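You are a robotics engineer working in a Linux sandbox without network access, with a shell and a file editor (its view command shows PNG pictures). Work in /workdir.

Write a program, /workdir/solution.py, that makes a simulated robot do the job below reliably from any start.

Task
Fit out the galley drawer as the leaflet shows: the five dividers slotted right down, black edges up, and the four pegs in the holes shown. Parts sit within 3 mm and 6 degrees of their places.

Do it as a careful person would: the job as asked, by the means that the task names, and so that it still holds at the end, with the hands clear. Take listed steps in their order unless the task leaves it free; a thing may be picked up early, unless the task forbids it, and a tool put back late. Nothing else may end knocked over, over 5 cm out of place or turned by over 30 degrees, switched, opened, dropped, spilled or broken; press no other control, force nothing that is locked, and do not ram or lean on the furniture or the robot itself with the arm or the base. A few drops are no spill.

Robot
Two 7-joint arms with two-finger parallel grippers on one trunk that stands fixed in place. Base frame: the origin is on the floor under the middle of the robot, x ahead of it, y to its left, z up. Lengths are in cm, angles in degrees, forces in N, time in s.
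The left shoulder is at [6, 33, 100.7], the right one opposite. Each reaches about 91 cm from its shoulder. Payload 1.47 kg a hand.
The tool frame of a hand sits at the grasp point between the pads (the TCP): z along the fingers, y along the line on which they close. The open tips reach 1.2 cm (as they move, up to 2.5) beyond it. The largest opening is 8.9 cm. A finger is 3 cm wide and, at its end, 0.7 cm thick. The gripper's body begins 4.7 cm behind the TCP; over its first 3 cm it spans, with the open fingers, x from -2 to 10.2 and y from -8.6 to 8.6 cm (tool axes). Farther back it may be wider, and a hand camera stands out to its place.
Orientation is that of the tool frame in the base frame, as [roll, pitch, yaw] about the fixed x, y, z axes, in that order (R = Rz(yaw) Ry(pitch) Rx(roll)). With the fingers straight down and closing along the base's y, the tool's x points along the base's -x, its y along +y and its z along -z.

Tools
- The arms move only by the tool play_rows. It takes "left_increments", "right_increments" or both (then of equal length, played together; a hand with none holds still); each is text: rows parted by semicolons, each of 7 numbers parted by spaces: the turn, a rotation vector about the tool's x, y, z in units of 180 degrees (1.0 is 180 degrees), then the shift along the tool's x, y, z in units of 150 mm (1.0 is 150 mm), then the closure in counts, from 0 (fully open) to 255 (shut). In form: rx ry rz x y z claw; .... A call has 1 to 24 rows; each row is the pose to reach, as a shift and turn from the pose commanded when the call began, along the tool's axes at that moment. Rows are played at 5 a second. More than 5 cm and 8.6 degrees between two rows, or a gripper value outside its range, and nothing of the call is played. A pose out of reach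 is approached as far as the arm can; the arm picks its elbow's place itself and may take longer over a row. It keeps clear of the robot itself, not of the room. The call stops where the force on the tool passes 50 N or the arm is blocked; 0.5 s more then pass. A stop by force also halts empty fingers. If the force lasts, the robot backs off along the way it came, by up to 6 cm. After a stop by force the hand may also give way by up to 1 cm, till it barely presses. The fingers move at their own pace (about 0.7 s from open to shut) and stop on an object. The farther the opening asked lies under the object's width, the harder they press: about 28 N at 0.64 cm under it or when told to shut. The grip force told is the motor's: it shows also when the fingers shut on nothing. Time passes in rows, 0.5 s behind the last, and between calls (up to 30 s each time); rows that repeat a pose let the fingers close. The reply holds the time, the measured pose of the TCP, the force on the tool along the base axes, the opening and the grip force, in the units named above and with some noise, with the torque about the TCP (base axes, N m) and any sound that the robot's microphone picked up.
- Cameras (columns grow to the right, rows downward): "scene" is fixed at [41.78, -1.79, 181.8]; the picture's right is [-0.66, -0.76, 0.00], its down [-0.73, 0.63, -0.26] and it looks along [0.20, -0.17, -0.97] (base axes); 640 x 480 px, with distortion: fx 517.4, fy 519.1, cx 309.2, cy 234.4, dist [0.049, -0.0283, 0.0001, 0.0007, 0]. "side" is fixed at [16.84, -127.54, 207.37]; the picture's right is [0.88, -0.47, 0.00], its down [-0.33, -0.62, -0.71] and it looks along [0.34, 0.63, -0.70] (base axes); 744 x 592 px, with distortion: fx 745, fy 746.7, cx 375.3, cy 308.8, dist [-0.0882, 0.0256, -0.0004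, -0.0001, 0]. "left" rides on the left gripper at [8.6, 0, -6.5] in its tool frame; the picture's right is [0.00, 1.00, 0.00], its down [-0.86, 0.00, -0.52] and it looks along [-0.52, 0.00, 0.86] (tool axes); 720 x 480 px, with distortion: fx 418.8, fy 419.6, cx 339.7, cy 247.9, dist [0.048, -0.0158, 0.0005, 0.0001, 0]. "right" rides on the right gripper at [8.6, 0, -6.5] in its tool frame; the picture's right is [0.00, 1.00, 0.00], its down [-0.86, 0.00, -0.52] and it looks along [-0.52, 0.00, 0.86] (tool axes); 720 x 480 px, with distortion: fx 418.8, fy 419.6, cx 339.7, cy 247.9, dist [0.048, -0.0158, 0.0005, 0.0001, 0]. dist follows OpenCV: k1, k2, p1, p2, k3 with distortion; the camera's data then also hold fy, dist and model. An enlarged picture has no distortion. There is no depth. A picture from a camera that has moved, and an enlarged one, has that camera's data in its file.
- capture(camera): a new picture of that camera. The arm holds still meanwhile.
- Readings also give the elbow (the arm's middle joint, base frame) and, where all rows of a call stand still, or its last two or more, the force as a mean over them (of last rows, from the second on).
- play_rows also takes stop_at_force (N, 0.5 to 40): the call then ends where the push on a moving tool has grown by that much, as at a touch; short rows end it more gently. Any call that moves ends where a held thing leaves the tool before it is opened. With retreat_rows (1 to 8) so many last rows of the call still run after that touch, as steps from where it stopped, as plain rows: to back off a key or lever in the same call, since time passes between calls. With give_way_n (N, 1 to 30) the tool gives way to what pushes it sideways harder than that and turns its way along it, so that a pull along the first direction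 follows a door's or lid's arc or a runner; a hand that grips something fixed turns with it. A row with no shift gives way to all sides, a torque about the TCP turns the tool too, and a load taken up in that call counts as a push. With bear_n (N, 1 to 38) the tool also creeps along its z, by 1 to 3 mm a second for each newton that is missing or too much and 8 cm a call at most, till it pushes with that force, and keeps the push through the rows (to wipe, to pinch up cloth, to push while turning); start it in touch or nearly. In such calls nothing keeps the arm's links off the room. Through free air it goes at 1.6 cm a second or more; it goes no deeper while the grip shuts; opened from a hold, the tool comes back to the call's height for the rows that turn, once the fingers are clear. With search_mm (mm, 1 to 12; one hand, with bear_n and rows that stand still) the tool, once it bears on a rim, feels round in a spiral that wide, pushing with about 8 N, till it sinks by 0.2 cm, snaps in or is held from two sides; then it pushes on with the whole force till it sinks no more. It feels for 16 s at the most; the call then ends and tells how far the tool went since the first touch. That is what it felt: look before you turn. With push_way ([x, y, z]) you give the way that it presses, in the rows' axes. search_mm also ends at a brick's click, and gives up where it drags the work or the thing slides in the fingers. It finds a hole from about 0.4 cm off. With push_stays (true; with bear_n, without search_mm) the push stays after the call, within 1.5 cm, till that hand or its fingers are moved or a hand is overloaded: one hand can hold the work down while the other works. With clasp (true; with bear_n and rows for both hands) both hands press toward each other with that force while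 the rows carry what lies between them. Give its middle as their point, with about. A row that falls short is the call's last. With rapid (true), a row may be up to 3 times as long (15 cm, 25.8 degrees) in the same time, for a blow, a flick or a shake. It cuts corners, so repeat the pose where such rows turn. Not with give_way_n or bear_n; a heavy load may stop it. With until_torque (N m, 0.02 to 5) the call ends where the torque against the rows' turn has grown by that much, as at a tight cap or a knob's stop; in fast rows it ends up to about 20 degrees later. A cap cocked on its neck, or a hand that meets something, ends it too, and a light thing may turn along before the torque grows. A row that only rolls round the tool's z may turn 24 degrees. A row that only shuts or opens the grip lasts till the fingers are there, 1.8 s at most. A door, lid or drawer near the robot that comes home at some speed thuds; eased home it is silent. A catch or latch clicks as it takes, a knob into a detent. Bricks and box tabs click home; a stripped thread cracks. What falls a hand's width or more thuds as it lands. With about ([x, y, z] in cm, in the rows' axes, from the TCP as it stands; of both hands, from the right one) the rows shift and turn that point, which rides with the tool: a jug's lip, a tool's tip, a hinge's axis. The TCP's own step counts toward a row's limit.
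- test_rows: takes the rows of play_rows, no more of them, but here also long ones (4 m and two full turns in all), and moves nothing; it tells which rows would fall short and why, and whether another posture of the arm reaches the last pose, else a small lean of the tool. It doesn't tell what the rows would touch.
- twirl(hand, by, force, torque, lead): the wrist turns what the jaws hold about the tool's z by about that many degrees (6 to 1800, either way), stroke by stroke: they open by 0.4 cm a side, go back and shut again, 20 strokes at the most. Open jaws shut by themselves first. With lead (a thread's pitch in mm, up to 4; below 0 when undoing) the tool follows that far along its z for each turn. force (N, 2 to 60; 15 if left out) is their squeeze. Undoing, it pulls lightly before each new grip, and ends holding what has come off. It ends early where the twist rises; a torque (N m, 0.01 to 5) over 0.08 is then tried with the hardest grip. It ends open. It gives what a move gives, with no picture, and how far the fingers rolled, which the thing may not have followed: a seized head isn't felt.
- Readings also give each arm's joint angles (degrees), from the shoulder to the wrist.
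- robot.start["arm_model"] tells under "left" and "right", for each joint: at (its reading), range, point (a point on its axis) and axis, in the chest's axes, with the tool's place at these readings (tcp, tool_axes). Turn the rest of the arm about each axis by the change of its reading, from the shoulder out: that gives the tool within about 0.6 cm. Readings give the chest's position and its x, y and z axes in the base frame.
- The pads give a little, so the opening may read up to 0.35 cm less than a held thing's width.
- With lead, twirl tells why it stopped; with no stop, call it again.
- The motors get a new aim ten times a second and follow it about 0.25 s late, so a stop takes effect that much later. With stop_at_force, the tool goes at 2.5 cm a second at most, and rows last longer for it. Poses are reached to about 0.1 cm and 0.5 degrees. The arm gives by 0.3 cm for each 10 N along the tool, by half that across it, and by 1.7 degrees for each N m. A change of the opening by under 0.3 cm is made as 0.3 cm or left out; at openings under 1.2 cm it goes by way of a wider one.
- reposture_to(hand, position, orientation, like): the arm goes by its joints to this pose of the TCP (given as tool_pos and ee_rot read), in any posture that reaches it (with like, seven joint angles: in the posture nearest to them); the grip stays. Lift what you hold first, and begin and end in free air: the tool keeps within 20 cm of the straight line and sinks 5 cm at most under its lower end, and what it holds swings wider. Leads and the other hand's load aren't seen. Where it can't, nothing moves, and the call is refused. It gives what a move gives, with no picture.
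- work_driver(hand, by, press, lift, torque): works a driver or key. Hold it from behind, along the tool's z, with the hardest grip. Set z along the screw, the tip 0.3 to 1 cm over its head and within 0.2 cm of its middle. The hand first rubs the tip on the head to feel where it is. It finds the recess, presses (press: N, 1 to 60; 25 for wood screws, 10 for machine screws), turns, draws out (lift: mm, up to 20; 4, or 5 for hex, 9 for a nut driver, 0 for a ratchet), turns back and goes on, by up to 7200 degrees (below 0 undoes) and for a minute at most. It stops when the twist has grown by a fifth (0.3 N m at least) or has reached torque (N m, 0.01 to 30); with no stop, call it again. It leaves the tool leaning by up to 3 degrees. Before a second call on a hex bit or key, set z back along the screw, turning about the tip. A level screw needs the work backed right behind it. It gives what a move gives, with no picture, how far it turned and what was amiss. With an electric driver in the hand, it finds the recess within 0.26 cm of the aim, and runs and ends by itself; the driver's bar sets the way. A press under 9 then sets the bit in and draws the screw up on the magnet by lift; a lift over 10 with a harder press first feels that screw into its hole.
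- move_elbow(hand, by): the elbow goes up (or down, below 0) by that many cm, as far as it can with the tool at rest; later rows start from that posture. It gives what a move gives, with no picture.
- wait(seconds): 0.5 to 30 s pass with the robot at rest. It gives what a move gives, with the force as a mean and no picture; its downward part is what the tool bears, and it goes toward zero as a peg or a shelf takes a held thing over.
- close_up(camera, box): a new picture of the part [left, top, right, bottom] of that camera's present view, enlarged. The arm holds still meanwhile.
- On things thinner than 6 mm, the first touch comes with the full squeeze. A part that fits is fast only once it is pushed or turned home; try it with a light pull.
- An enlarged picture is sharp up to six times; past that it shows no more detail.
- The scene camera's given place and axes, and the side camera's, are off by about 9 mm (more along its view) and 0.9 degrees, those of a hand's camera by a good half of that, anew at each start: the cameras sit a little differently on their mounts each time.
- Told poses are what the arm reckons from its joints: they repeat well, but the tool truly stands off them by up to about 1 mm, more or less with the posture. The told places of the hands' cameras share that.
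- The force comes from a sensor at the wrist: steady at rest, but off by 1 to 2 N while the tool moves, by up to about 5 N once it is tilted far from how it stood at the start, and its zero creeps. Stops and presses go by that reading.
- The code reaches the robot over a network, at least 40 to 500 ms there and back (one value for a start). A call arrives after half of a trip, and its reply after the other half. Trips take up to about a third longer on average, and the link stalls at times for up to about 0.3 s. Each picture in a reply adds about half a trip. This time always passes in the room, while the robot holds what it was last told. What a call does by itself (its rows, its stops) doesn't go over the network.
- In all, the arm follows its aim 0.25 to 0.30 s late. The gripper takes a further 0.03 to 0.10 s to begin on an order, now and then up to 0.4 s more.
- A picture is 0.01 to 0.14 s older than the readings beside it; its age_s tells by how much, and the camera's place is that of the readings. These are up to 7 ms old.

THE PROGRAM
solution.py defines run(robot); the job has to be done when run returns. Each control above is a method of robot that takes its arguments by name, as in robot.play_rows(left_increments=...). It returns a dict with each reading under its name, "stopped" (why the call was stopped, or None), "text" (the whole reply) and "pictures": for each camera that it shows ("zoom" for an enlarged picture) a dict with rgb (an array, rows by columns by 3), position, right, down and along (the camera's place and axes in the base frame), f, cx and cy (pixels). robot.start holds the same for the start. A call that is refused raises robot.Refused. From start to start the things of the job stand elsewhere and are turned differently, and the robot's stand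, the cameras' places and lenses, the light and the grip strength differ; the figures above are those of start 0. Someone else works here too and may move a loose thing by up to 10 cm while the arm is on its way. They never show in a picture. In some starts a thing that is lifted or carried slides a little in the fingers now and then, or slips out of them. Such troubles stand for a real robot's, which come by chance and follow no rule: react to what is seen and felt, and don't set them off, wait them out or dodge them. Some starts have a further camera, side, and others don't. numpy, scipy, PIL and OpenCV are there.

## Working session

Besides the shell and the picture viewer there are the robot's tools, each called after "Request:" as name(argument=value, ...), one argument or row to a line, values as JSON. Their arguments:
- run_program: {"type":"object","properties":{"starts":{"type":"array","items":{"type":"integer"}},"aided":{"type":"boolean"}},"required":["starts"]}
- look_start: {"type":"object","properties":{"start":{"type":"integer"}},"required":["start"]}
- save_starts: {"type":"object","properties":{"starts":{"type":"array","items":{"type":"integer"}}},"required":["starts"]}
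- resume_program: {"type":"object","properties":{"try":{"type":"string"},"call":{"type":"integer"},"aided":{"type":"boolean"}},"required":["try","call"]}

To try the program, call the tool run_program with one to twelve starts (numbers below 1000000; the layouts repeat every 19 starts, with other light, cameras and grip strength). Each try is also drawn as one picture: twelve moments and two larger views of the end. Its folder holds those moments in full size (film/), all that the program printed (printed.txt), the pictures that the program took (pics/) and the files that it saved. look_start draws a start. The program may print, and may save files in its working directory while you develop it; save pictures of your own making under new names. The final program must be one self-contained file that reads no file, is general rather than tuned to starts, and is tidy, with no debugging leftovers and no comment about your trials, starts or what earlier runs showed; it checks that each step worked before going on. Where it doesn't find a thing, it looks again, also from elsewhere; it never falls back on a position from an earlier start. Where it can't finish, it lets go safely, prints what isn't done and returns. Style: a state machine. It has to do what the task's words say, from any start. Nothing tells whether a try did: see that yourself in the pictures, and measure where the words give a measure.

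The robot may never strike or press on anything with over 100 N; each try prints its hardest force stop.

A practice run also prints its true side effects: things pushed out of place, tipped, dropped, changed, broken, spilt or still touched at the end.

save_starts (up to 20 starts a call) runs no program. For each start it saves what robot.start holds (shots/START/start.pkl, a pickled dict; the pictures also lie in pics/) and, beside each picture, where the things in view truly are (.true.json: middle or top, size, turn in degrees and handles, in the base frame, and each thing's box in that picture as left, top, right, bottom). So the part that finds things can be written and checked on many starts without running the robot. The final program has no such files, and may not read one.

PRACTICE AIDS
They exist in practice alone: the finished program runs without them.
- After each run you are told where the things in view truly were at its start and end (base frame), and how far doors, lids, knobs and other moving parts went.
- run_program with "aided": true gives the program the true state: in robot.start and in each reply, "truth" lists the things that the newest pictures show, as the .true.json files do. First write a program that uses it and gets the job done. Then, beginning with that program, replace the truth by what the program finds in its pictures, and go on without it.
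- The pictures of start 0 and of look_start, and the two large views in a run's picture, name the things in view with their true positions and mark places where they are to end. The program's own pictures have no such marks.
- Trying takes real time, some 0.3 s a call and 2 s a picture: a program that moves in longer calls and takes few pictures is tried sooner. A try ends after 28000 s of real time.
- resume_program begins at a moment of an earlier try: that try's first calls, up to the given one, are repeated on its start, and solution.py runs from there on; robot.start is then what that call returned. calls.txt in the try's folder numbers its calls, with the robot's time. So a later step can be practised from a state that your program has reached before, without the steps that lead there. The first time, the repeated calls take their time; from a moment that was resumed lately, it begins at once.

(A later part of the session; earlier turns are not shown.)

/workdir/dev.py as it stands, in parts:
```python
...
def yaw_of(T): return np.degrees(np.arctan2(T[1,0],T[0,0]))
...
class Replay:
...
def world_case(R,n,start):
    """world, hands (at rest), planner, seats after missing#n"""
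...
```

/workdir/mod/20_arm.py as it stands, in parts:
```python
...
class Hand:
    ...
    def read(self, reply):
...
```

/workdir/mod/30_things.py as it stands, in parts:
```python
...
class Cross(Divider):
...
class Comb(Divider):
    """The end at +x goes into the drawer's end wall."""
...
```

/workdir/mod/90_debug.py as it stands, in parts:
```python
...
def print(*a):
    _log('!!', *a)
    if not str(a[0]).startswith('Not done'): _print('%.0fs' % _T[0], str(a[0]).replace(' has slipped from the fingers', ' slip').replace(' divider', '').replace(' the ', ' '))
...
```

```bash
cd /workdir && cat mod/20_arm.py; sed -n 1,200p mod/30_things.py
```

```text
# ---------------------------------------------------------------------------------------- robot

FULL_OPENING = 8.88
CAMERA_MOUNT = pose(spin(Z, 90) @ spin(X, -31.15), (8.63, 0, -6.46))
STAND = Boxes.spanning((-14.5, -8.5, -3, 3, 74, 180), (-40, 50, -100, 100, 0, 72))


def tip_depth(opening):
    """How far the fingertips reach beyond the TCP."""
    return 5.5 * np.sqrt(1 - ((opening / 2 - 0.9) / 5.5) ** 2) - 2.99


def hand_shape(width, play=0.0):
    """The gripper, its camera and the flange in the tool frame, as it opens by `play`."""
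    tip, back = tip_depth(width), tip_depth(width + play)
    inner, outer = width / 2, (width + play) / 2
    spans = [(-2.5, 2.5, -4.8, 4.8, -7.7, -4.6), (-5.6, 4.4, -5.3, 5.3, -12.5, -7.7),
             (-4, 4, -5.1, 5.1, -18, -12.5), (-6.9, 4.4, -5.5, 5.5, -28, -18),
             (6.2, 10.4, -2, 2, -10.5, -4.7), (3, 8, -1, 1, -16, -9)]
    for s in (-1, 1):
        spans += [(-half, half, s * inner, s * out, low, high) for half, out, low, high in (
            (1.5, inner + 0.7, back - 1, tip), (1.5, outer + 0.75, back - 4, back),
            (0.8, outer + 1.5, back - 4, back - 0.7), (1.5, outer + 2.4, back - 7, tip - 3.9),
            (1, outer + 3.3, back - 7, tip - 4.9), (0.8, max(6.4, outer + 4.2), -9.5, tip - 5.7))]
    return Boxes.spanning(*spans)


def tool_axes(heading, tilt, roll=0):
    """Fingers leaning by `tilt` from straight down towards `heading`; unrolled, camera on top."""
    return spin(Z, heading) @ spin(Y, -np.asarray(tilt)) @ spin(X, 180) @ spin(Z, roll)


class Arm:
    """Kinematics of one arm, as screws about its joint axes at zero angles."""

    TIGHTEST_BEND = 171   # of the elbow, short of where the arm folds onto itself
    EASY = np.array([20, 10, 0, 110, 0, 60, 20.0])
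    STRAIN = 1 / np.array([90, 120, 70, np.inf, 90, 90, 130])

    def __init__(self, start, hand):
        model = start["arm_model"][hand]
        frame = pose(np.array(start["chest axes"]).T, start["chest position"])
        self.range = np.array(model["range"])
        self.range[3, 1] = min(self.range[3, 1], self.TIGHTEST_BEND)
        self.axes, self.points = [], []
        for angle, point, axis in zip(model["at"], model["point"], model["axis"]):
            point, axis = apply(frame, point), unit(frame[:3, :3] @ axis)
            self.axes.append(axis)
            self.points.append(point)
            back = spin(axis, -angle)
            frame = pose(back, point - back @ point) @ frame
        axes = Rotation.from_matrix(np.array(model["tool_axes"]).T).as_matrix()
        self.home = frame @ pose(axes, model["tcp"])
        self.shoulder, self.elbow, self.wrist = (self.points[i] for i in (0, 3, 4))
        self.span = length(self.elbow - self.shoulder) + length(self.wrist - self.elbow)
        self.wrist_in_tool = apply(inverse(self.home), self.wrist)

    def links(self, joints):
        frames = [np.eye(4)]
        for axis, point, angle in zip(self.axes, self.points, np.asarray(joints, float).T):
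            turn = spin(axis, angle)
            frames.append(frames[-1] @ pose(turn, point - turn @ point))
        return frames[1:]

    def tool(self, joints):
        return self.links(joints)[-1] @ self.home

    def shape(self, joints):
        """Upper arm, forearm and wrist."""
        links = self.links(joints)
        elbow, wrist = apply(links[2], self.elbow), apply(links[4], self.wrist)
        flange = apply(links[6] @ self.home, self.wrist_in_tool * Z)
        shape = Boxes()
        for a, b, link, half in ((self.shoulder, elbow, 3, (9, 7, 6)),
                                 (elbow, wrist, 5, (9, 6.5, 5)), (wrist, flange, 5, (6, 5, 4.5))):
            frame = pose(frame_along(b - a, links[link][:3, :3] @ self.axes[link]), (a + b) / 2)
            shape += Boxes(frame[None], np.array([half + length(b - a) / 2 * Z]))
        return shape

    def slack(self, tools):
        """How far the arm could still stretch at these tool poses; below 0 is out of reach."""
        axis = tools[..., :3, 2]
        way = self.shoulder - tools[..., :3, 3] - self.wrist_in_tool[2] * axis
        across = length(np.cross(way, axis), axis=-1) - length(self.wrist_in_tool[:2])
        return self.span - np.hypot(dot(way, axis), across)

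    def postures(self, tool, near=None):
        """Joint angles that reach a tool pose, by a sweep of the last joint; the easiest first."""
        axes, shoulder, elbow = self.axes, self.shoulder, self.elbow
        motion = tool @ inverse(self.home)
        q7 = np.arange(-170, 171.0, 2)
        undo = spin(axes[6], -q7)
        wrist = apply(motion, self.points[6] + undo @ (self.wrist - self.points[6])) - shoulder
        upper, fore = shoulder - elbow, self.wrist - elbow
        bend = (dot(upper, upper) + dot(fore, fore) - dot(wrist, wrist)) / (
            2 * length(upper) * length(fore))
        q7, undo, wrist, bend = (v[abs(bend) < 1] for v in (q7, undo, wrist, bend))
        link6 = motion[:3, :3] @ undo
        q4 = (angle_about(axes[3], fore, upper) - np.degrees(np.arccos(bend))) % 360
        turn4 = spin(axes[3], q4)
        bent, line = turn4 @ fore - upper, unit(wrist)
        aim = spin(unit(np.cross(bent, line)), angle_between(bent, line))
        axis5, axis6 = aim @ turn4 @ axes[4], link6 @ axes[5]
        along = dot(axis5, line) * dot(axis6, line)
        a, b = dot(axis5, axis6) - along, dot(np.cross(line, axis5), axis6)
        cosine = -along / np.maximum(np.hypot(a, b), 1e-9)
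        found = []
        for swing, lift in product((1, -1), repeat=2):
            swivel = np.arctan2(b, a) + swing * np.arccos(np.clip(cosine, -1, 1))
            link3 = spin(line, np.degrees(swivel)) @ aim
            rest = transposed(link3 @ turn4) @ link6
            q5 = angle_about(axes[4], axes[5], rest @ axes[5])
            q6 = -angle_about(axes[5], axes[4], transposed(rest) @ axes[4])
            q2 = lift * angle_between(link3 @ axes[2], axes[2])
            turn2 = spin(axes[1], q2)
            q1 = angle_about(axes[0], turn2 @ axes[2], link3 @ axes[2])
            rest = transposed(spin(axes[0], q1) @ turn2) @ link3
            q3 = angle_about(axes[2], axes[1], rest @ axes[1])
            found.append(np.stack([q1, q2, q3, q4, q5, q6, q7], 1)[abs(cosine) < 1])
        found = np.concatenate(found)
        room = np.minimum(found - self.range[:, 0], self.range[:, 1] - found)
        cost = (((found - self.EASY) * self.STRAIN) ** 2).sum(1) + np.exp(-room / 8).sum(1) * 3
        if near is not None:
            cost += (((found - near) / 120) ** 2).sum(1)
        order = np.argsort(cost)
        return found[order[room[order].min(1) > 6]]


class Hand:
    """An arm with its gripper, as last read, and the part that it holds."""

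    def __init__(self, name, start):
        self.name, self.arm = name, Arm(start, name)
        self.claw = 0
        self.part = self.hold = None
        self.read(start)

    def read(self, reply):
        angles, position, joints, self.opening = (
            reply[f"{self.name}_{key}"]
            for key in ("ee_rot", "tool_pos", "joint angles", "grip_width"))
        self.tool = pose(Rotation.from_euler("xyz", angles, degrees=True).as_matrix(), position)
        self.joints = np.array(joints)
        if self.part:
            self.part.pose = self.tool @ self.hold

    def take(self, part):
        """Notes where in the fingers the part is."""
        self.part, self.hold = part, inverse(self.tool) @ part.pose

    def shape(self):
        """The hand and what it holds, in the tool frame."""
        return hand_shape(self.opening) + (self.part.shape.at(self.hold) if self.part else Boxes())

    def boxes(self):
        return self.arm.shape(self.joints) + hand_shape(self.opening).at(self.tool)


class Rig:
    """The robot's controls."""

    def __init__(self, robot):
        self.robot = robot
        self.hands = {name: Hand(name, robot.start) for name in HANDS}
        self.cameras = {name: Camera(name) for name in {*robot.start["pictures"], *HANDS}}
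        self.fixed = {name: View(self.cameras[name], picture, Boxes())
                      for name, picture in sorted(robot.start["pictures"].items())
                      if name not in HANDS}

    def call(self, control, **arguments):
        try:
            return getattr(self.robot, control)(**arguments)
        except self.robot.Refused as refused:
            raise Refusal(f"{control} was refused: {refused}") from None

    def command(self, control, **arguments):
        """Makes a call, notes the readings, and checks that what was held still is."""
        held = {hand: hand.part.position for hand in self.hands.values() if hand.part}
        reply = self.call(control, **arguments)
        for hand in self.hands.values():
            hand.read(reply)
        for hand, last in held.items():
            if hand.opening < 0.3:
                part, hand.part = hand.part, None
                raise Slip(part, (last + part.position) / 2)
        return reply

    def settle(self):
        self.command("wait", seconds=0.5)

    def look(self, camera, points=None):
        """A new view; with `points` a fixed camera's picture is enlarged around them."""
        shape = sum((hand.boxes() for hand in self.hands.values()), Boxes())
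        if points is None:
            picture = self.call("capture", camera=camera)["pictures"][camera]
        else:
            whole = self.fixed[camera]
            pixels = whole.project(points)
            low = np.clip(pixels.min(0) - 15, 0, whole.size - 100)
            high = np.clip(pixels.max(0) + 15, low + 100, whole.size)
            box = [int(value) for value in (*low, *high)]
            picture = self.call("close_up", camera=camera, box=box)["pictures"]["zoom"]
        return View(self.cameras[camera], picture, shape)

    def play(self, hand, steps, **options):
        """Plays twists from the present pose as rows; tells whether all were played."""
        text = ";".join(" ".join(f"{value:.6f}" for value in np.r_[step[3:] / 180, step[:3] / 15])
                        + f" {hand.claw}" for step in steps)
        reply = self.command("play_rows", **{f"{hand.name}_increments": text}, **options)
        return not reply["stopped"]

    def grip(self, hand, opening):
        """Drives the fingers towards an opening; returns the one that they reach."""
        hand.claw = int(round(255 * (1 - np.clip(opening / FULL_OPENING, 0, 1))))
        self.play(hand, [np.zeros(6)])
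        return hand.opening

    def slide(self, hand, goal, step=1.5, touch=None, **options):
        """Moves straight to a pose, `step` cm a row; tells whether nothing stopped it."""
        way = untwist(inverse(hand.tool) @ goal)
        if length(way[3:]) < 0.2:
            way[3:] = 0
        count = int(max(length(way[:3]) / step, length(way[3:]) / (3 * step))) + 1
        poses = [twist(way * k / count) for k in range(count + 1)]
        if touch:
            options["stop_at_force"] = touch
        return all(self.play(hand, [untwist(inverse(poses[k]) @ p) for p in poses[k + 1:k + 25]],
                             **options) for k in range(0, count, 24))

    def repose(self, hand, joints):
        """Moves the joints straight to a posture in short legs; tells whether the tool arrived."""
        path = hand.arm.tool(np.linspace(hand.joints, joints, 9))[:, :3, 3]
        swing, middle = abs(joints - hand.joints).max(), (hand.joints + joints) / 2
        if (swing > 75 or length(path - np.linspace(path[0], path[-1], 9), axis=1).max() > 12
                or path[:, 2].min() < path[[0, -1], 2].min() - 3):
            return self.repose_by(hand, middle, joints)
        tool = hand.arm.tool(joints)
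        angles = Rotation.from_matrix(tool[:3, :3]).as_euler("xyz", degrees=True)
        try:
            self.command("reposture_to", hand=hand.name, position=tool[:3, 3].tolist(),
                         orientation=angles.tolist(), like=joints.tolist())
        except Refusal:
            if swing > 20:
                return self.repose_by(hand, middle, joints)
            self.slide(hand, tool, 1.0, touch=15)
        return not apart(tool, hand.tool, 1, 3)

    def repose_by(self, hand, *route):
        """Goes through postures; gives up where the arm strays from them."""
        return (all(self.repose(hand, joints) and abs(joints - hand.joints).max() < 10
                    for joints in route[:-1]) and self.repose(hand, route[-1]))


# --------------------------------------------------------------------------------------- things

# Edge samples in a thing's frame. `rise` points to the side on which `channel` is higher.
Edges = namedtuple("Edges", "point along rise channel")
# A way to rest on the table: the pose over a spot of it, the tolerances of that pose, and the
# marks (x, y, z, cue, weight) by which a scan knows it, tried at these turns about the vertical.
Stance = namedtuple("Stance", "rest play marks turns")
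FLAT_PLAY = (1.5, 1.5, 0.001, 0.001, 0.001, 5)


def line(a, b, rise, channel, spacing=0.8):
    a, b = np.array(a, float), np.array(b, float)
    count = max(3, round(length(b - a) / spacing))
    along, shares = unit(b - a), np.arange(0.5, count) / count
    return [(point, along, rise, channel) for point in a + np.outer(shares, b - a)]


def ring(count):
    return spin(Z, np.arange(count) * 360 / count) @ X


def outline(span, eye, channel):
    """The silhouette of a box whose surroundings are higher in `channel`."""
    bounds, samples = np.reshape(span, (3, 2)), []
    for (i, j), (m, n) in product(((0, 1), (1, 2), (2, 0)), product((0, 1), repeat=2)):
        normals = np.eye(3)[[i, j]] * [[2 * m - 1], [2 * n - 1]]
        ends = bounds.T.copy()
        ends[:, i], ends[:, j] = bounds[i, m], bounds[j, n]
        middle, reach = ends.mean(0), (ends[1] - ends[0]) / 2
        if np.prod(normals @ (eye - middle)) < 0 and length(reach) > 0.2:
            reach *= 1 - 0.08 / length(reach)
            samples += line(middle - reach, middle + reach, normals.sum(0), channel)
    return samples


def marks(xs, ys, zs, cue, weight):
    """A grid of marks that share `weight`."""
    points = list(product(xs, ys, zs))
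    return [(*point, cue, weight / len(points)) for point in points]


class Thing:
    name = "thing"
    shape = Boxes()
    stances = ()
    alike = pose()[None]
    hides_own_edges = False
    EXCESS = 0.12   # how far its boxes may stand out beyond it

    def __init__(self, frame, play=None):
        self.pose, self.play = frame, play or self.stances[0].play
        self.agreement = None

    @property
    def position(self):
        return self.pose[:3, 3]

    def boxes(self):
        return self.shape.at(self.pose)

    def look_alikes(self):
        """Its pose, and those that a scan cannot tell from it."""
        return [self.pose]

    def screens(self, things):
        """The boxes that may hide its edges."""
        return joined({*things, self} - (set() if self.hides_own_edges else {self}))

    def freedom(self, play=None):
        """How it may stand off its supposed pose: a level pivot and the tolerances of a twist."""
        along = self.pose[:3, 0 if abs(self.pose[2, 0]) < 0.7 else 2]
        return pose(spin(Z, angle_about(Z, X, along)), self.position), np.array(play or self.play)


def joined(things):
    return sum((thing.boxes() for thing in things), Boxes())


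def table_top(height):
    return Boxes.spanning((47, 140, -100, 100, 0, height))


class Drawer(Thing):
    """Origin on the table under the box; x towards the divider end, y towards the back."""

    name = "drawer"
    hides_own_edges = True
    INNER, OUTER, FLOOR, RIM = (16, 10.8), (17.2, 12), 1.6, 6.8
    HOLES = tuple(product((-13.5, -10, -6.5), (-8, -4, 0, 4, 8)))
    CROSS_GROOVES, COMB_GROOVES = (-2, 4, 10), (-3.6, 3.6)
    shape = Boxes.spanning((-17.2, 17.2, -12, 12, 0, FLOOR), (-17.2, 17.2, 10.8, 12, FLOOR, RIM),
                           (-17.2, 17.2, -12, -10.8, FLOOR, RIM), (16, 17.2, -12, 12, FLOOR, RIM),
                           (-17.2, -16, -12, 12, FLOOR, RIM), (-18, 18, -13.5, -12, 0, 7.8),
                           (-2, 2, -14.2, -13.5, 2, 6))
    stances = [Stance(pose(), FLAT_PLAY,
                      marks((-13.5, -10, -6.5), (-8, -4, 0, 4, 8), [FLOOR], "dark", 0.5)
                      + marks(range(-15, 16, 5), [-12.75], [7.8], "dark", 0.2)
                      + marks((-14.8, -4, 5, 14.5), (-9.4, 2, 9.4), [FLOOR], "pale", 0.4)
                      + marks(range(-15, 16, 6), (-11.4, 11.4), [RIM], "pale", -0.3)
                      + marks((-16.6, 16.6), (-8, 0, 8), [RIM], "pale", -0.2),
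                      np.arange(0, 360, 2.5))]

    def edges(self, eye):
        (a, b), (outer_a, outer_b), floor, rim = self.INNER, self.OUTER, self.FLOOR, self.RIM
        samples = [((*hole, floor) + 0.5 * way, np.cross(Z, way), way, "blue")
                   for hole in self.HOLES for way in ring(8)]
        samples += line((1 - a, outer_b, rim), (a - 1, outer_b, rim), -Y, "red", 1.2)
        for s in (-1, 1):
            samples += line((1 - a, s * b, floor), (a - 1, s * b, floor), s * Y + Z, "warm", 1.2)
            samples += line((s * a, 1 - b, floor), (s * a, b - 1, floor), s * X + Z, "warm", 1.2)
            if s * eye[1] < b - 2:
                samples += line((1 - a, s * b, rim), (a - 1, s * b, rim), s * Y, "red", 1.2)
            if s * eye[0] < a - 2:
                samples += line((s * a, 1 - b, rim), (s * a, b - 1, rim), s * X, "red", 1.2)
            samples += line((s * outer_a, -b, rim), (s * outer_a, b, rim), -s * X, "red", 1.2)
        return samples


class Leaflet(Thing):
    """Origin on the table under the middle of its lower edge; x away from the reader."""

    name = "leaflet"
    HALF_WIDTH, HEIGHT = 21, 29.7
    SHEET = pose(spin(Y, 30))
    shape = (Boxes.spanning((-0.3, 1, -21.3, 21.3, 0, 30)).at(SHEET)
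             + Boxes.spanning((0, 16, -21.3, 21.3, 0, 1)))
    stances = [Stance(pose(), FLAT_PLAY, marks([0.3], range(-18, 19, 6), [0.6], "pale", 0.4)
                      + marks([-1.2], range(-18, 19, 6), [0.6], "pale", -0.4)
                      + [mark for up in (3, 8, 13) for y, weight in ((20.3, 0.2), (22.2, -0.2))
                         for mark in marks([up * 0.577], (-y, y), [up], "pale", weight)],
                      range(0, 360, 3))]

    def edges(self, eye):
        foot, head = (apply(self.SHEET, up * Z) for up in (0, self.HEIGHT))
        side = self.HALF_WIDTH * Y
        return (line(foot - side, foot + side, -head, "warm", 1.5)
                + line(foot + side, head + side, Y, "warm", 1.5)
                + line(foot - side, head - side, -Y, "warm", 1.5))


class Board(Thing):
    """The rack in which the dividers of one kind stand, one slot for each."""

    name = "parts board"
    HEIGHT = 1.8

    def __init__(self, frame, kind):
        super().__init__(frame, FLAT_PLAY)
        self.kind, half = kind, kind.HALF_LENGTH + 0.2
        self.shape = Boxes.spanning((*kind.BOARD, 0, self.HEIGHT), *(
            (-half, half, y - 0.35, y + 0.35, 0.4, self.HEIGHT) for y in self.slots(kind)))

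    @staticmethod
    def slots(kind):
        return 5 * (np.arange(kind.COUNT) - (kind.COUNT - 1) / 2)

    def holds(self, divider):
        x, y, _ = apply(inverse(self.pose), divider.position)
        return abs(x) < 1.5 and abs(y - self.slots(self.kind)).min() < 0.7

    def edges(self, eye):
        samples = outline((*self.kind.BOARD, 0, self.HEIGHT), eye, "light")
        for y, s in product(self.slots(self.kind), (-1, 1)):
            ends = [(x * self.kind.HALF_LENGTH, y + 0.35 * s, self.HEIGHT) for x in (-1, 1)]
            samples += line(*ends, s * Y, "red")
        return samples


class Shade(Thing):
    """The dark gap between a hand's pads, in the tool frame; edges in it cannot be trusted."""

    shape = Boxes.spanning((-1.3, 1.3, -1.5, 1.5, -4, 1.3))


class Part(Thing):
    """A thing to be fitted; origin in its middle, z up as it sits in the drawer.

    It meets the drawer at ENTRY over its seat; from ENGAGED on, it sinks home by itself.
    """

    LOOSE_PLAY = (0.4, 0.4, 0.4, 4, 4, 4)

    def __init__(self, frame, play=None):
        super().__init__(frame, play)
        self.seat = None

    @property
    def upright(self):
        return self.pose[2, 2] > 0.98

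    def rear(self, way):
        """The spots by which it can be pushed along `way`."""
        return []


def divider_stances(strips, half_length):
    xs = [x for a, b in strips for x in np.linspace(a + 0.4, b - 0.4, round((b - a) / 1.4))]
    gaps = [(b + c) / 2 for (_, b), (c, _) in zip(strips, strips[1:])]
    pattern = (marks(xs, [0], [5.4], "dark", 1)
               + marks((-half_length - 1, half_length + 1), [0], [5.4], "dark", -0.2)
```

```bash
cd /workdir && grep -nE "STATE|missing|slide|grip|!!" runs/033_start106/log.txt | sed 's/  */ /g; s/\[ /[/g; s/ \]/]/g' | cut -c1-220 | sed -n 1,90p
```

```text
1: 0.0 STATE survey
4: 0.0 STATE calibrate
72: 826.5 STATE read_leaflet
76: 826.5 STATE find_parts
87: 879.3 missing#7 12s [18, 19, 20, 21, 22] com[70.5 -11.1 78.] t0 181/236/5 cro[67.2 -14.9 78.] t0 136/168/3 com[71.1 -12.2 76.8] t1 163/229/5 cro[66.2 -2.9 77.9] t2 161/227/4 cro[66.7 -8.9 77.9] t1 137/194/3 peg[76.4 
88: 879.3 STATE choose
89: 879.3 STATE drag right [0.87 -11.97] cost 5.3 tool [0. -1.2 2.44] [-0. 0. -1.] W0.0+0.0 GRAZE [71.1 -12.2 76.8] t1
90: 898.6 grip right 0 -> 0.0 [0.5 -0.3 -0.1]
96: 904.6 !! drag: the comb divider is not where it was
97: 904.6 STATE recover
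98: 909.4 slide right True to [72.57 -12.08 92.98] err [0.03 -0.01 -0.11] rot 0.00 F [0. 0.1 -0.2] w 0.0 slack 0.5
99: 909.4 STATE find_parts
105: 924.0 grip right 8.9 -> 8.88 [0.2 -0.1 0.]
144: 992.0 missing#15 104s [26, 27, 28, 29, 30, 31, 32, 33, 34, 35, 36, 37, 38, 39, 40] peg[89.6 -34.8 77.3] t0 653/702/11 peg[55.4 -34.7 77.3] t0 563/578/11 peg[71.2 -45. 77.4] t0 452/483/8 peg[76.4 -48.5 77.3] t0 404/4
157:1052.0 missing#21 147s [26, 27, 28, 29, 30, 31, 32, 33, 34, 35, 36, 37, 38, 39, 40, 41, 42, 43, 44, 45, 46] peg[89.6 -34.8 77.3] t0 793/856/14 peg[55.4 -34.7 77.3] t0 622/651/13 peg[71.2 -45. 77.4] t0 587/625/11 peg[
187:1133.6 missing#27 208s [26, 27, 28, 29, 30, 31, 32, 33, 34, 35, 36, 37, 38, 39, 40, 41, 42, 43, 44, 45, 46, 47, 48, 49, 50, 51, 52, 53, 54] peg[89.6 -34.8 77.3] t0 933/1010/17 peg[55.4 -34.7 77.3] t0 859/905/19 peg[7
220:1217.3 missing#33 169s [26, 27, 28, 29, 30, 31, 32, 33, 34, 35, 36, 37, 38, 39, 40, 41, 42, 43, 44, 45, 46, 47, 48, 49, 50, 51, 52, 53, 54, 55, 56, 57, 58, 59, 60, 61, 62] peg[89.6 -34.8 77.3] t0 1433/1534/25 peg[55.
221:1217.3 STATE choose
222:1217.3 STATE pick right comb divider at (6.38, -3.6) in the drawer cost 13.0 tool [9.36 -1.14 -0.44] [0.26 0.9 0.35] W5.0+0.7 GRAZE [70.4 -25.6 76.1] t90
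223:1249.5 grip right 5.7 -> 5.69 [0.2 -0.3 -0.7]
228:1259.0 slide right True to [77.92 -28.56 83.5] err [0.02 -0.03 -0.04] rot 0.26 F [-0.2 0.1 -0.4] w 5.69 slack 6.5
230:1262.9 slide right False to [79.76 -26.16 77.19] err [-0.6 -0.66 2.13] rot 0.35 F [0. 0.3 1.1] w 5.64 slack 5.5
231:1265.5 slide right True to [77.92 -28.56 83.5] err [-0.02 -0.15 -0.09] rot 0.28 F [0.1 -0.1 -0.2] w 5.69 slack 6.5
232:1265.5 !! pick: the right hand did not get hold of the comb divider
233:1265.5 STATE recover
234:1269.4 slide right True to [77.9 -28.71 90.61] err [-0.06 0.03 0.03] rot 0.51 F [0.3 0.2 -0.6] w 5.69 slack 6.0
235:1271.7 slide right True to [75.48 -28.82 93.01] err [0.02 -0.04 -0.06] rot 0.12 F [0.2 0.2 -0.1] w 5.69 slack 7.8
236:1271.7 STATE find_parts
242:1286.4 grip right 8.9 -> 8.88 [0. -0.2 -0.3]
287:1362.8 missing#40 56s [66, 67, 68, 69, 70, 71, 72, 73, 74, 75, 76, 77, 78, 79, 80] peg[89.6 -34.8 77.2] t0 759/796/12 peg[55.4 -34.7 77.3] t0 703/713/13 peg[71.2 -45. 77.3] t0 713/752/12 peg[76.4 -48.6 77.2] t1 690/7
288:1362.8 STATE choose
289:1362.8 STATE pick right comb divider at (6.38, -3.6) in the drawer cost 13.1 tool [9.36 -1.14 -0.44] [0.26 0.9 0.35] W5.0+0.7 GRAZE [70.4 -25.6 76.1] t90
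290:1395.5 grip right 5.7 -> 5.69 [0.3 -0.2 -0.6]
295:1405.8 slide right True to [77.94 -28.53 83.52] err [0.01 0.06 0.02] rot 0.26 F [0.1 -0.1 -0.3] w 5.69 slack 6.5
297:1409.7 slide right False to [79.77 -26.15 77.19] err [-0.48 -0.75 2.1] rot 0.58 F [-0.3 0.5 0.6] w 5.69 slack 5.5
298:1412.2 slide right True to [77.94 -28.53 83.52] err [-0.16 -0.06 -0.09] rot 0.13 F [0. 0.1 -0.5] w 5.69 slack 6.7
299:1412.2 !! pick: the right hand did not get hold of the comb divider
300:1412.2 STATE recover
301:1416.1 slide right True to [77.78 -28.59 90.63] err [0.06 0. 0.02] rot 0.00 F [0. 0. -0.8] w 5.69 slack 5.8
302:1418.4 slide right True to [75.5 -28.73 93.] err [0.03 -0.03 -0.06] rot 0.00 F [0.3 0. -0.8] w 5.69 slack 7.6
303:1418.4 STATE find_parts
309:1432.7 grip right 8.9 -> 8.88 [0.1 0. -0.6]
347:1507.4 slide right True to [45.17 -35.14 91.37] err [-0.1 -0.16 -0.08] rot 0.20 F [-0.1 -0.2 -0.4] w 8.88 slack 48.1
354:1510.8 slide right True to [46. -32.73 89.48] err [-0. 0.07 -0.08] rot 0.23 F [0.4 -0.6 -0.7] w 8.88 slack 47.6
363:1515.4 slide right True to [47.12 -27.44 88.9] err [0.09 0.06 0.07] rot 0.43 F [0. 0.1 -0.4] w 8.88 slack 47.1
369:1518.4 slide right True to [47.65 -24.68 90.49] err [-0.04 -0.06 -0.07] rot 0.07 F [0.4 0. -0.2] w 8.88 slack 47.0
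381:1526.9 missing#47 109s [84, 85, 86, 87, 88, 89, 90, 91, 92, 93, 94, 95, 96, 97, 98] peg[89.6 -34.8 77.3] t0 749/795/12 peg[55.4 -34.7 77.3] t0 697/708/13 peg[71.2 -45. 77.4] t0 708/747/12 peg[76.4 -48.5 77.3] t0 699/
394:1585.2 missing#53 112s [84, 85, 86, 87, 88, 89, 90, 91, 92, 93, 94, 95, 96, 97, 98, 99, 100, 101, 102, 103, 104] peg[89.6 -34.8 77.3] t0 889/948/15 peg[71.2 -45. 77.4] t0 845/888/15 peg[76.4 -48.5 77.3] t0 821/866/14
395:1585.2 STATE choose
396:1585.2 STATE pick right comb divider at (6.38, -3.6) in the drawer cost 14.2 tool [9.36 1.14 0.44] [0.26 -0.9 -0.35] W5.0+1.4 GRAZE [70.4 -25.8 76.1] t90
398:1621.2 grip right 6.4 -> 6.36 [0. 0.2 -0.4]
403:1630.1 slide right True to [77.94 -28.55 83.6] err [0.05 0.01 0.01] rot 0.37 F [-0.6 -0.4 -0.2] w 6.36 slack 6.4
405:1634.2 slide right False to [79.77 -26.25 77.24] err [-0.54 -0.63 1.98] rot 0.63 F [-0.9 0.7 1.] w 6.36 slack 5.5
406:1636.9 slide right True to [77.94 -28.55 83.6] err [-0.02 -0.1 -0.15] rot 0.57 F [-0.4 0.4 -0.6] w 6.36 slack 6.5
407:1636.9 !! pick: the right hand did not get hold of the comb divider
408:1636.9 STATE recover
409:1640.8 slide right True to [77.92 -28.65 90.65] err [-0.04 -0.02 0.09] rot 0.00 F [0.2 0. -0.1] w 6.36 slack 5.7
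410:1643.1 slide right True to [75.56 -28.81 93.07] err [0.01 -0.04 -0.11] rot 0.00 F [0.1 -0.2 -0.6] w 6.36 slack 7.5
411:1643.1 STATE find_parts
417:1658.1 grip right 8.9 -> 8.88 [0. -0.2 -0.5]
462:1732.3 missing#60 55s [108, 109, 110, 111, 112, 113, 114, 115, 116, 117, 118, 119, 120, 121, 122] peg[89.6 -34.8 77.3] t0 760/796/12 peg[55.4 -34.7 77.3] t0 706/713/13 peg[71.2 -45. 77.3] t0 717/754/12 peg[76.4 -48.6
463:1732.3 STATE choose
464:1732.3 STATE pick right comb divider at (6.38, -3.6) in the drawer cost 9.3 tool [0. 1.28 2.49] [0. -0.71 -0.71] W2.2+1.4 GRAZE [70.4 -25.7 76.2] t89
465:1765.0 grip right 3.6 -> 3.64 [-0.2 0.1 -0.6]
470:1774.1 slide right True to [70.35 -33.18 82.34] err [-0.02 -0.01 0.01] rot 0.43 F [0. -0.2 -0.7] w 3.64 slack 5.8
472:1777.9 slide right False to [70.4 -28.24 77.38] err [0.04 -1.79 1.86] rot 0.38 F [-0.6 0.1 0.1] w 3.64 slack 6.5
473:1780.5 slide right True to [70.35 -33.18 82.34] err [-0.12 -0.05 -0.01] rot 0.43 F [-0.2 0. -0.3] w 3.64 slack 5.8
474:1780.5 !! pick: the right hand did not get hold of the comb divider
475:1780.5 STATE recover
476:1784.4 slide right True to [70.23 -33.23 89.53] err [0.04 -0.01 0.04] rot 0.00 F [-0.5 -0.1 -0.5] w 3.64 slack 5.4
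477:1787.3 slide right True to [66.82 -33.23 93.02] err [0.01 -0.06 -0.06] rot 0.00 F [-0.6 -0.1 -0.8] w 3.64 slack 8.1
478:1787.3 STATE find_parts
484:1801.1 grip right 8.9 -> 8.88 [-0.4 0.2 -0.4]
529:1871.3 missing#67 52s [126, 127, 128, 129, 130, 131, 132, 133, 134, 135, 136, 137, 138, 139, 140] peg[89.6 -34.8 77.3] t0 761/796/12 peg[55.4 -34.7 77.3] t0 689/702/13 peg[71.2 -45. 77.3] t0 708/752/12 peg[76.4 -48.6
530:1871.3 STATE choose
531:1871.3 STATE pick right comb divider at (6.38, -3.6) in the drawer cost 9.3 tool [0. 1.28 2.49] [0. -0.71 -0.71] W2.2+1.4 GRAZE [70.4 -25.8 76.2] t89
532:1904.0 grip right 3.6 -> 3.67 [-0.4 0.2 -0.3]
537:1914.3 slide right True to [70.35 -33.17 82.35] err [0.04 0.04 0.01] rot 0.18 F [-0.2 -0.1 -0.3] w 3.67 slack 5.8
539:1918.0 slide right False to [70.4 -28.23 77.38] err [0.06 -1.81 1.87] rot 0.28 F [-0.2 0.6 0.1] w 3.67 slack 6.3
540:1920.6 slide right True to [70.35 -33.17 82.35] err [-0.05 -0.08 -0.06] rot 0.18 F [-0.4 0.2 -0.4] w 3.67 slack 5.8
541:1920.6 !! pick: the right hand did not get hold of the comb divider
542:1920.6 STATE finish
546:1924.7 !! Not done: comb divider at (6.38, -3.6) in the drawer
547:1924.7 !! Not done: peg at (-13.5, 4) in the drawer
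548:1924.7 !! Not done: peg at (-6.5, 4) in the drawer
549:1924.7 !! Not done: peg at (-13.5, -4) in the drawer
550:1924.7 !! Not done: peg at (-6.5, -4) in the drawer
```

```bash
cd /workdir && cat > tmp/c1.py <<'E'
exec(open('/workdir/dev.py').read())
R=Replay(33,106)
for n in (7,15,33,40,60,67):
    f=R.F[n]
    print(n,[(t,p[:3,3].round(1).tolist(),round(yaw_of(p))) for t,p,*_ in f['known'] if t in('Board','Drawer')])
w,hands,pl,seats=world_case(R,33,106)
print([(b.kind.name,b.position,yaw_of(b.pose)) for b in w.boards])
comb=[p for p in w.parts if type(p) is Comb and not p.seat][0]
print(comb.pose)
print(Comb.BOARD,Cross.BOARD)
E
OMP_NUM_THREADS=1 python tmp/c1.py; sed -n 200,371p mod/30_things.py; ls runs/033_start106 runs/027_start106
```

```text
7 [('Drawer', [66.4, -5.0, 74.0], -86), ('Board', [72.1, -30.9, 74.0], 0), ('Board', [70.7, 27.3, 74.0], 2)]
15 [('Drawer', [66.5, -5.0, 74.0], -86), ('Board', [70.6, 27.4, 74.0], 2), ('Board', [68.7, -12.4, 74.0], 94)]
33 [('Drawer', [66.4, -5.0, 74.0], -86), ('Board', [70.7, 27.4, 74.0], 2), ('Board', [68.7, -12.4, 74.0], 94)]
40 [('Drawer', [66.4, -5.0, 74.0], -86), ('Board', [70.7, 27.4, 74.0], 2), ('Board', [68.7, -12.4, 74.0], 94)]
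60 [('Drawer', [66.5, -5.0, 74.0], -86), ('Board', [70.7, 27.4, 74.0], 2), ('Board', [68.7, -12.4, 74.0], 94)]
67 [('Drawer', [66.5, -5.0, 74.0], -86), ('Board', [70.7, 27.4, 74.0], 2), ('Board', [68.7, -12.4, 74.0], 94)]
[('cross divider', array([70.67, 27.39, 74.  ]), np.float64(2.268456957762873)), ('comb divider', array([ 68.65, -12.38,  73.98]), np.float64(94.13675441437802))]
[[  1.    -0.     0.01  70.37]
 [ -0.01  -0.01   1.   -25.63]
 [ -0.    -1.    -0.01  76.13]
 [  0.     0.     0.     1.  ]]
(-11.5, 11.5, -11, 5) (-12.5, 12.5, -7.5, 7.5)
               + marks((-half_length - 1, half_length + 1), [0], [5.4], "dark", -0.2)
               + marks(xs[::2], (-1.2, 1.2), [5.4], "dark", -0.3))
    if gaps:
        pattern += marks(gaps, [0], [5.4], "dark", -0.15)
    play = (1.5, 0.4, 0.05, 0.5, 0.1, 2)
    return [Stance(pose(position=2.9 * Z), play, pattern, range(0, 180, 2))]


class Divider(Part):
    """x along its length, z towards the black edge."""

    THICKNESS = 0.6
    ENTRY, HOVER, ENGAGED = 5.2, 0.8, 2.2
    STRIPS = NOTCHES = NOTCH_SPAN = ()
    HALF_LENGTH = 0
    LOOSE_PLAY = (0.5, 0.3, 0.3, 4, 1.5, 1.5)
    RESTS = spin(X, [0, 90, 180, 270])

    def rear(self, way):
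        """The middle of the end or long edge that is square to `way` and trails, if one is."""
        spots = np.array([self.HALF_LENGTH * X, 2.5 * Z]) @ self.pose[:3, :3].T
        return [self.position + spot for spot in (*spots, *-spots)
                if angle_between(spot, -way) < 25]

    def ridge(self):
        """The ends of its highest long line; the middle of its upper face where it lies flat."""
        y, z = self.pose[2, 1:3]
        spot = np.array([0, 0.3 * np.sign(y), 2.5 * np.sign(z) * (abs(z) > 0.15)])
        return apply(self.pose, spot + np.outer((-1, 1), self.HALF_LENGTH * X))

    def edges(self, eye):
        face, end, foot = 0.3 * np.sign(eye[1]), self.HALF_LENGTH, -1 if self.upright else -2.4
        # From the side of the foot, the wood hides all of a black strip but its near rim.
        black = sorted((1.07 * face, -1.07 * face if eye[2] > 2.5 else face))
        samples = [sample for a, b in self.STRIPS
                   for sample in outline((a, b, *black, 2.38, 2.51), eye, "red")]
        if abs(unit(eye)[1]) > 0.25:
            cuts = [(x + side, *self.NOTCH_SPAN) for x in self.NOTCHES for side in (-0.35, 0.35)]
            for x, low, high in cuts + [(-end, foot, 2.2), (end, foot, 2.2)]:
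                samples += line((x, face, max(low, foot)), (x, face, high), X, "light", 0.6)
            for y in () if self.upright else (face, -face) if unit(eye)[2] < -0.3 else [face]:
                samples += line((-end, y, -2.5), (end, y, -2.5), Z, "light")
        return samples


class Cross(Divider):
    name = "cross divider"
    COUNT = 3
    HALF_LENGTH = 11.25
    NOTCHES, NOTCH_SPAN = (-3.6, 3.6), (0, 2)
    BOARD = (-12.5, 12.5, -7.5, 7.5)
    STRIPS = ((-11.25, -4.17), (-3.03, 3.03), (4.17, 11.25))
    shape = Boxes.spanning((-11.25, 11.25, -0.3, 0.3, -2.5, 2.5))
    stances = divider_stances(STRIPS, HALF_LENGTH)
    alike = pose(spin(Z, [0, 180]))


class Comb(Divider):
    """The end at +x goes into the drawer's end wall."""

    name = "comb divider"
    COUNT = 2
    HALF_LENGTH = 10
    STRIPS = ((-10, 10),)
    NOTCHES, NOTCH_SPAN = (-8.38, -2.38, 3.62), (-2, 0)
    BOARD = (-11.5, 11.5, -11, 5)
    shape = Boxes.spanning((-10, 10, -0.3, 0.3, -2.5, 2.5))
    stances = divider_stances(STRIPS, HALF_LENGTH)

    def look_alikes(self):
        return [self.pose, self.pose @ pose(spin(Z, 180))]


def peg_stance(tilt, height, play, cue="orange"):
    axis = spin(Y, tilt) @ Z
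    pattern = [(along * axis[0], aside, round(height + along * axis[2]), cue, 0.1)
               for along, aside in product((-2.5, -1.2, 0, 1.2, 2.5), (-0.3, 0.3))]
    turns = range(0, 360, 10) if tilt else [0]
    return Stance(pose(spin(Y, tilt), height * Z), play, pattern, turns)


class Peg(Part):
    """The pin is at -z."""

    name = "peg"
    COUNT = 4
    ENTRY, HOVER, ENGAGED = 1.0, 0.4, 0.2
    THICKNESS, EXCESS = 2.0, 0.5
    RESTS = spin(Y, [90, -90])
    shape = Boxes.spanning((-1, 1, -1, 1, -2.5, 3.5), (-0.5, 0.5, -0.5, 0.5, -3.5, -2.5))
    alike = pose(spin(Z, np.arange(0, 360, 15)))
    stances = [peg_stance(0, 4.1, (0.8, 0.8, 0.6, 0.5, 0.5, 0.1)),
               peg_stance(90, 1, (1, 0.6, 0.03, 0.1, 0.3, 10)),
               peg_stance(90, 2.7, (1, 0.6, 0.1, 0.1, 1, 10))]
    # Groups of stances in which it may come to rest in or on the drawer.
    tumbles = [[peg_stance(90, 2.6, (1, 0.6, 0.1, 0.1, 1, 10), "rust")]] + [
        [peg_stance(tilt, height, (0.7, 0.7, 0.7, 14, 14, 14), "rust") for height in heights]
        for tilt, heights in ((0, (7, 11)), (25, (3.5, 5)), (50, (3, 4.5, 6.5)),
                              (72, (2, 3.5, 5, 7)), (90, (4, 6, 8)))]
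    # Rims of the turned profile: radius, height, slope of the surface normal above and below.
    RIMS = ((0.73, 3.5, 90, 45), (1, 3.23, 45, 0), (1, -2.5, 0, -90), (0.5, -3.38, 0, -45),
            (0.38, -3.5, -45, -90))

    def edges(self, eye):
        samples, heading, away = [], angle_about(Z, X, eye), max(length(eye[:2]), 1e-6)
        for radius, low, high in ((1, -2.3, 3.1), (0.5, -3.35, -2.55)):
            for s in (-1, 1) if away > 1.5 else ():
                out = spin(Z, heading + s * np.degrees(np.arccos(radius / away))) @ X
                side = radius * out
                samples += line(side + low * Z, side + high * Z, -out, "orange", 0.3)
        for (radius, z, *slopes), out in product(self.RIMS, ring(24)):
            point = radius * out + z * Z
            normals = [out * np.cos(s) + Z * np.sin(s) for s in np.radians(slopes)]
            if np.prod(normals @ (eye - point)) < 0:
                samples.append((point, np.cross(Z, out), -np.sum(normals, 0), "orange"))
        return [sample for sample in samples if not self.under_shoulder(sample[0], eye)]

    def look_alikes(self):
        end_for_end = pose(spin(Y, 180), Z)
        return [self.pose] + [self.pose @ end_for_end] * (not self.upright or self.play[4] > 1)

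    def ridge(self):
        return apply(self.pose, [-2.5 * Z, 3.5 * Z]) + frame_along(self.pose[:3, 2])[:, 0]

    def stood_like(self, goal):
        """The pose with the pin's tip as at `goal`, turned just enough to stand upright."""
        lean = angle_between(self.pose[:3, 2], goal[:3, 2])
        axes = self.pose[:3, :3] if lean < 1.5 else frame_along(goal[:3, 2], self.pose[:3, 0])
        return pose(axes, apply(goal, -3.5 * Z) + 3.5 * axes[:, 2])

    @staticmethod
    def under_shoulder(point, eye):
        """Whether the body covers a point of the pin, or lies behind it."""
        if point[2] > -2.52:
            return False
        return length((point + (eye - point) * (-2.5 - point[2]) / (eye[2] - point[2]))[:2]) < 1.1


class PegFace(Peg):
    """The rim of the end face that a peg turns to the eye: that of its head, or of its pin."""

    def edges(self, eye):
        radius, z = (0.73, 3.5) if eye[2] > 0 else (0.44, -3.45)
        return [(radius * out + z * Z, np.cross(Z, out), out, "light") for out in ring(16)]


class Seat:
    """A place in the drawer for a kind of part; `frame` is the part's pose in the drawer's."""

    PLAY = (0.15, 0.15, 0.4, 1, 1, 0.4)

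    def __init__(self, kind, x, y):
        self.kind = kind
        self.frame = pose(spin(Z, 90 * (kind is Cross)), (x, y, Drawer.FLOOR + 2.5))

    def holds(self, part, drawer):
        """Whether a part sits here; it can seem lower than the floor allows, but not be so."""
        goal = drawer.pose @ self.frame
        miss = np.maximum(part.position - goal[:3, 3], (-np.inf, -np.inf, 0))
        turned = self.kind is not Peg and abs(dot(part.pose[:3, 0], goal[:3, 1])) > 0.06
        return (type(part) is self.kind and length(miss) < 0.3 and not turned
                and angle_between(part.pose[:3, 2], Z) < 5)

    def __str__(self):
        return "{} at ({:g}, {:g}) in the drawer".format(self.kind.name, *self.frame[:2, 3])


def divider_seats():
    return ([Seat(Cross, x, 0) for x in reversed(Drawer.CROSS_GROOVES)]
            + [Seat(Comb, 6.38, y) for y in reversed(Drawer.COMB_GROOVES)])


runs/027_start106:
calls.txt
film.png
printed.txt
solution.py

runs/033_start106:
calls.txt
film
film.png
fits.pkl
log.txt
pics
printed.txt
solution.py
```

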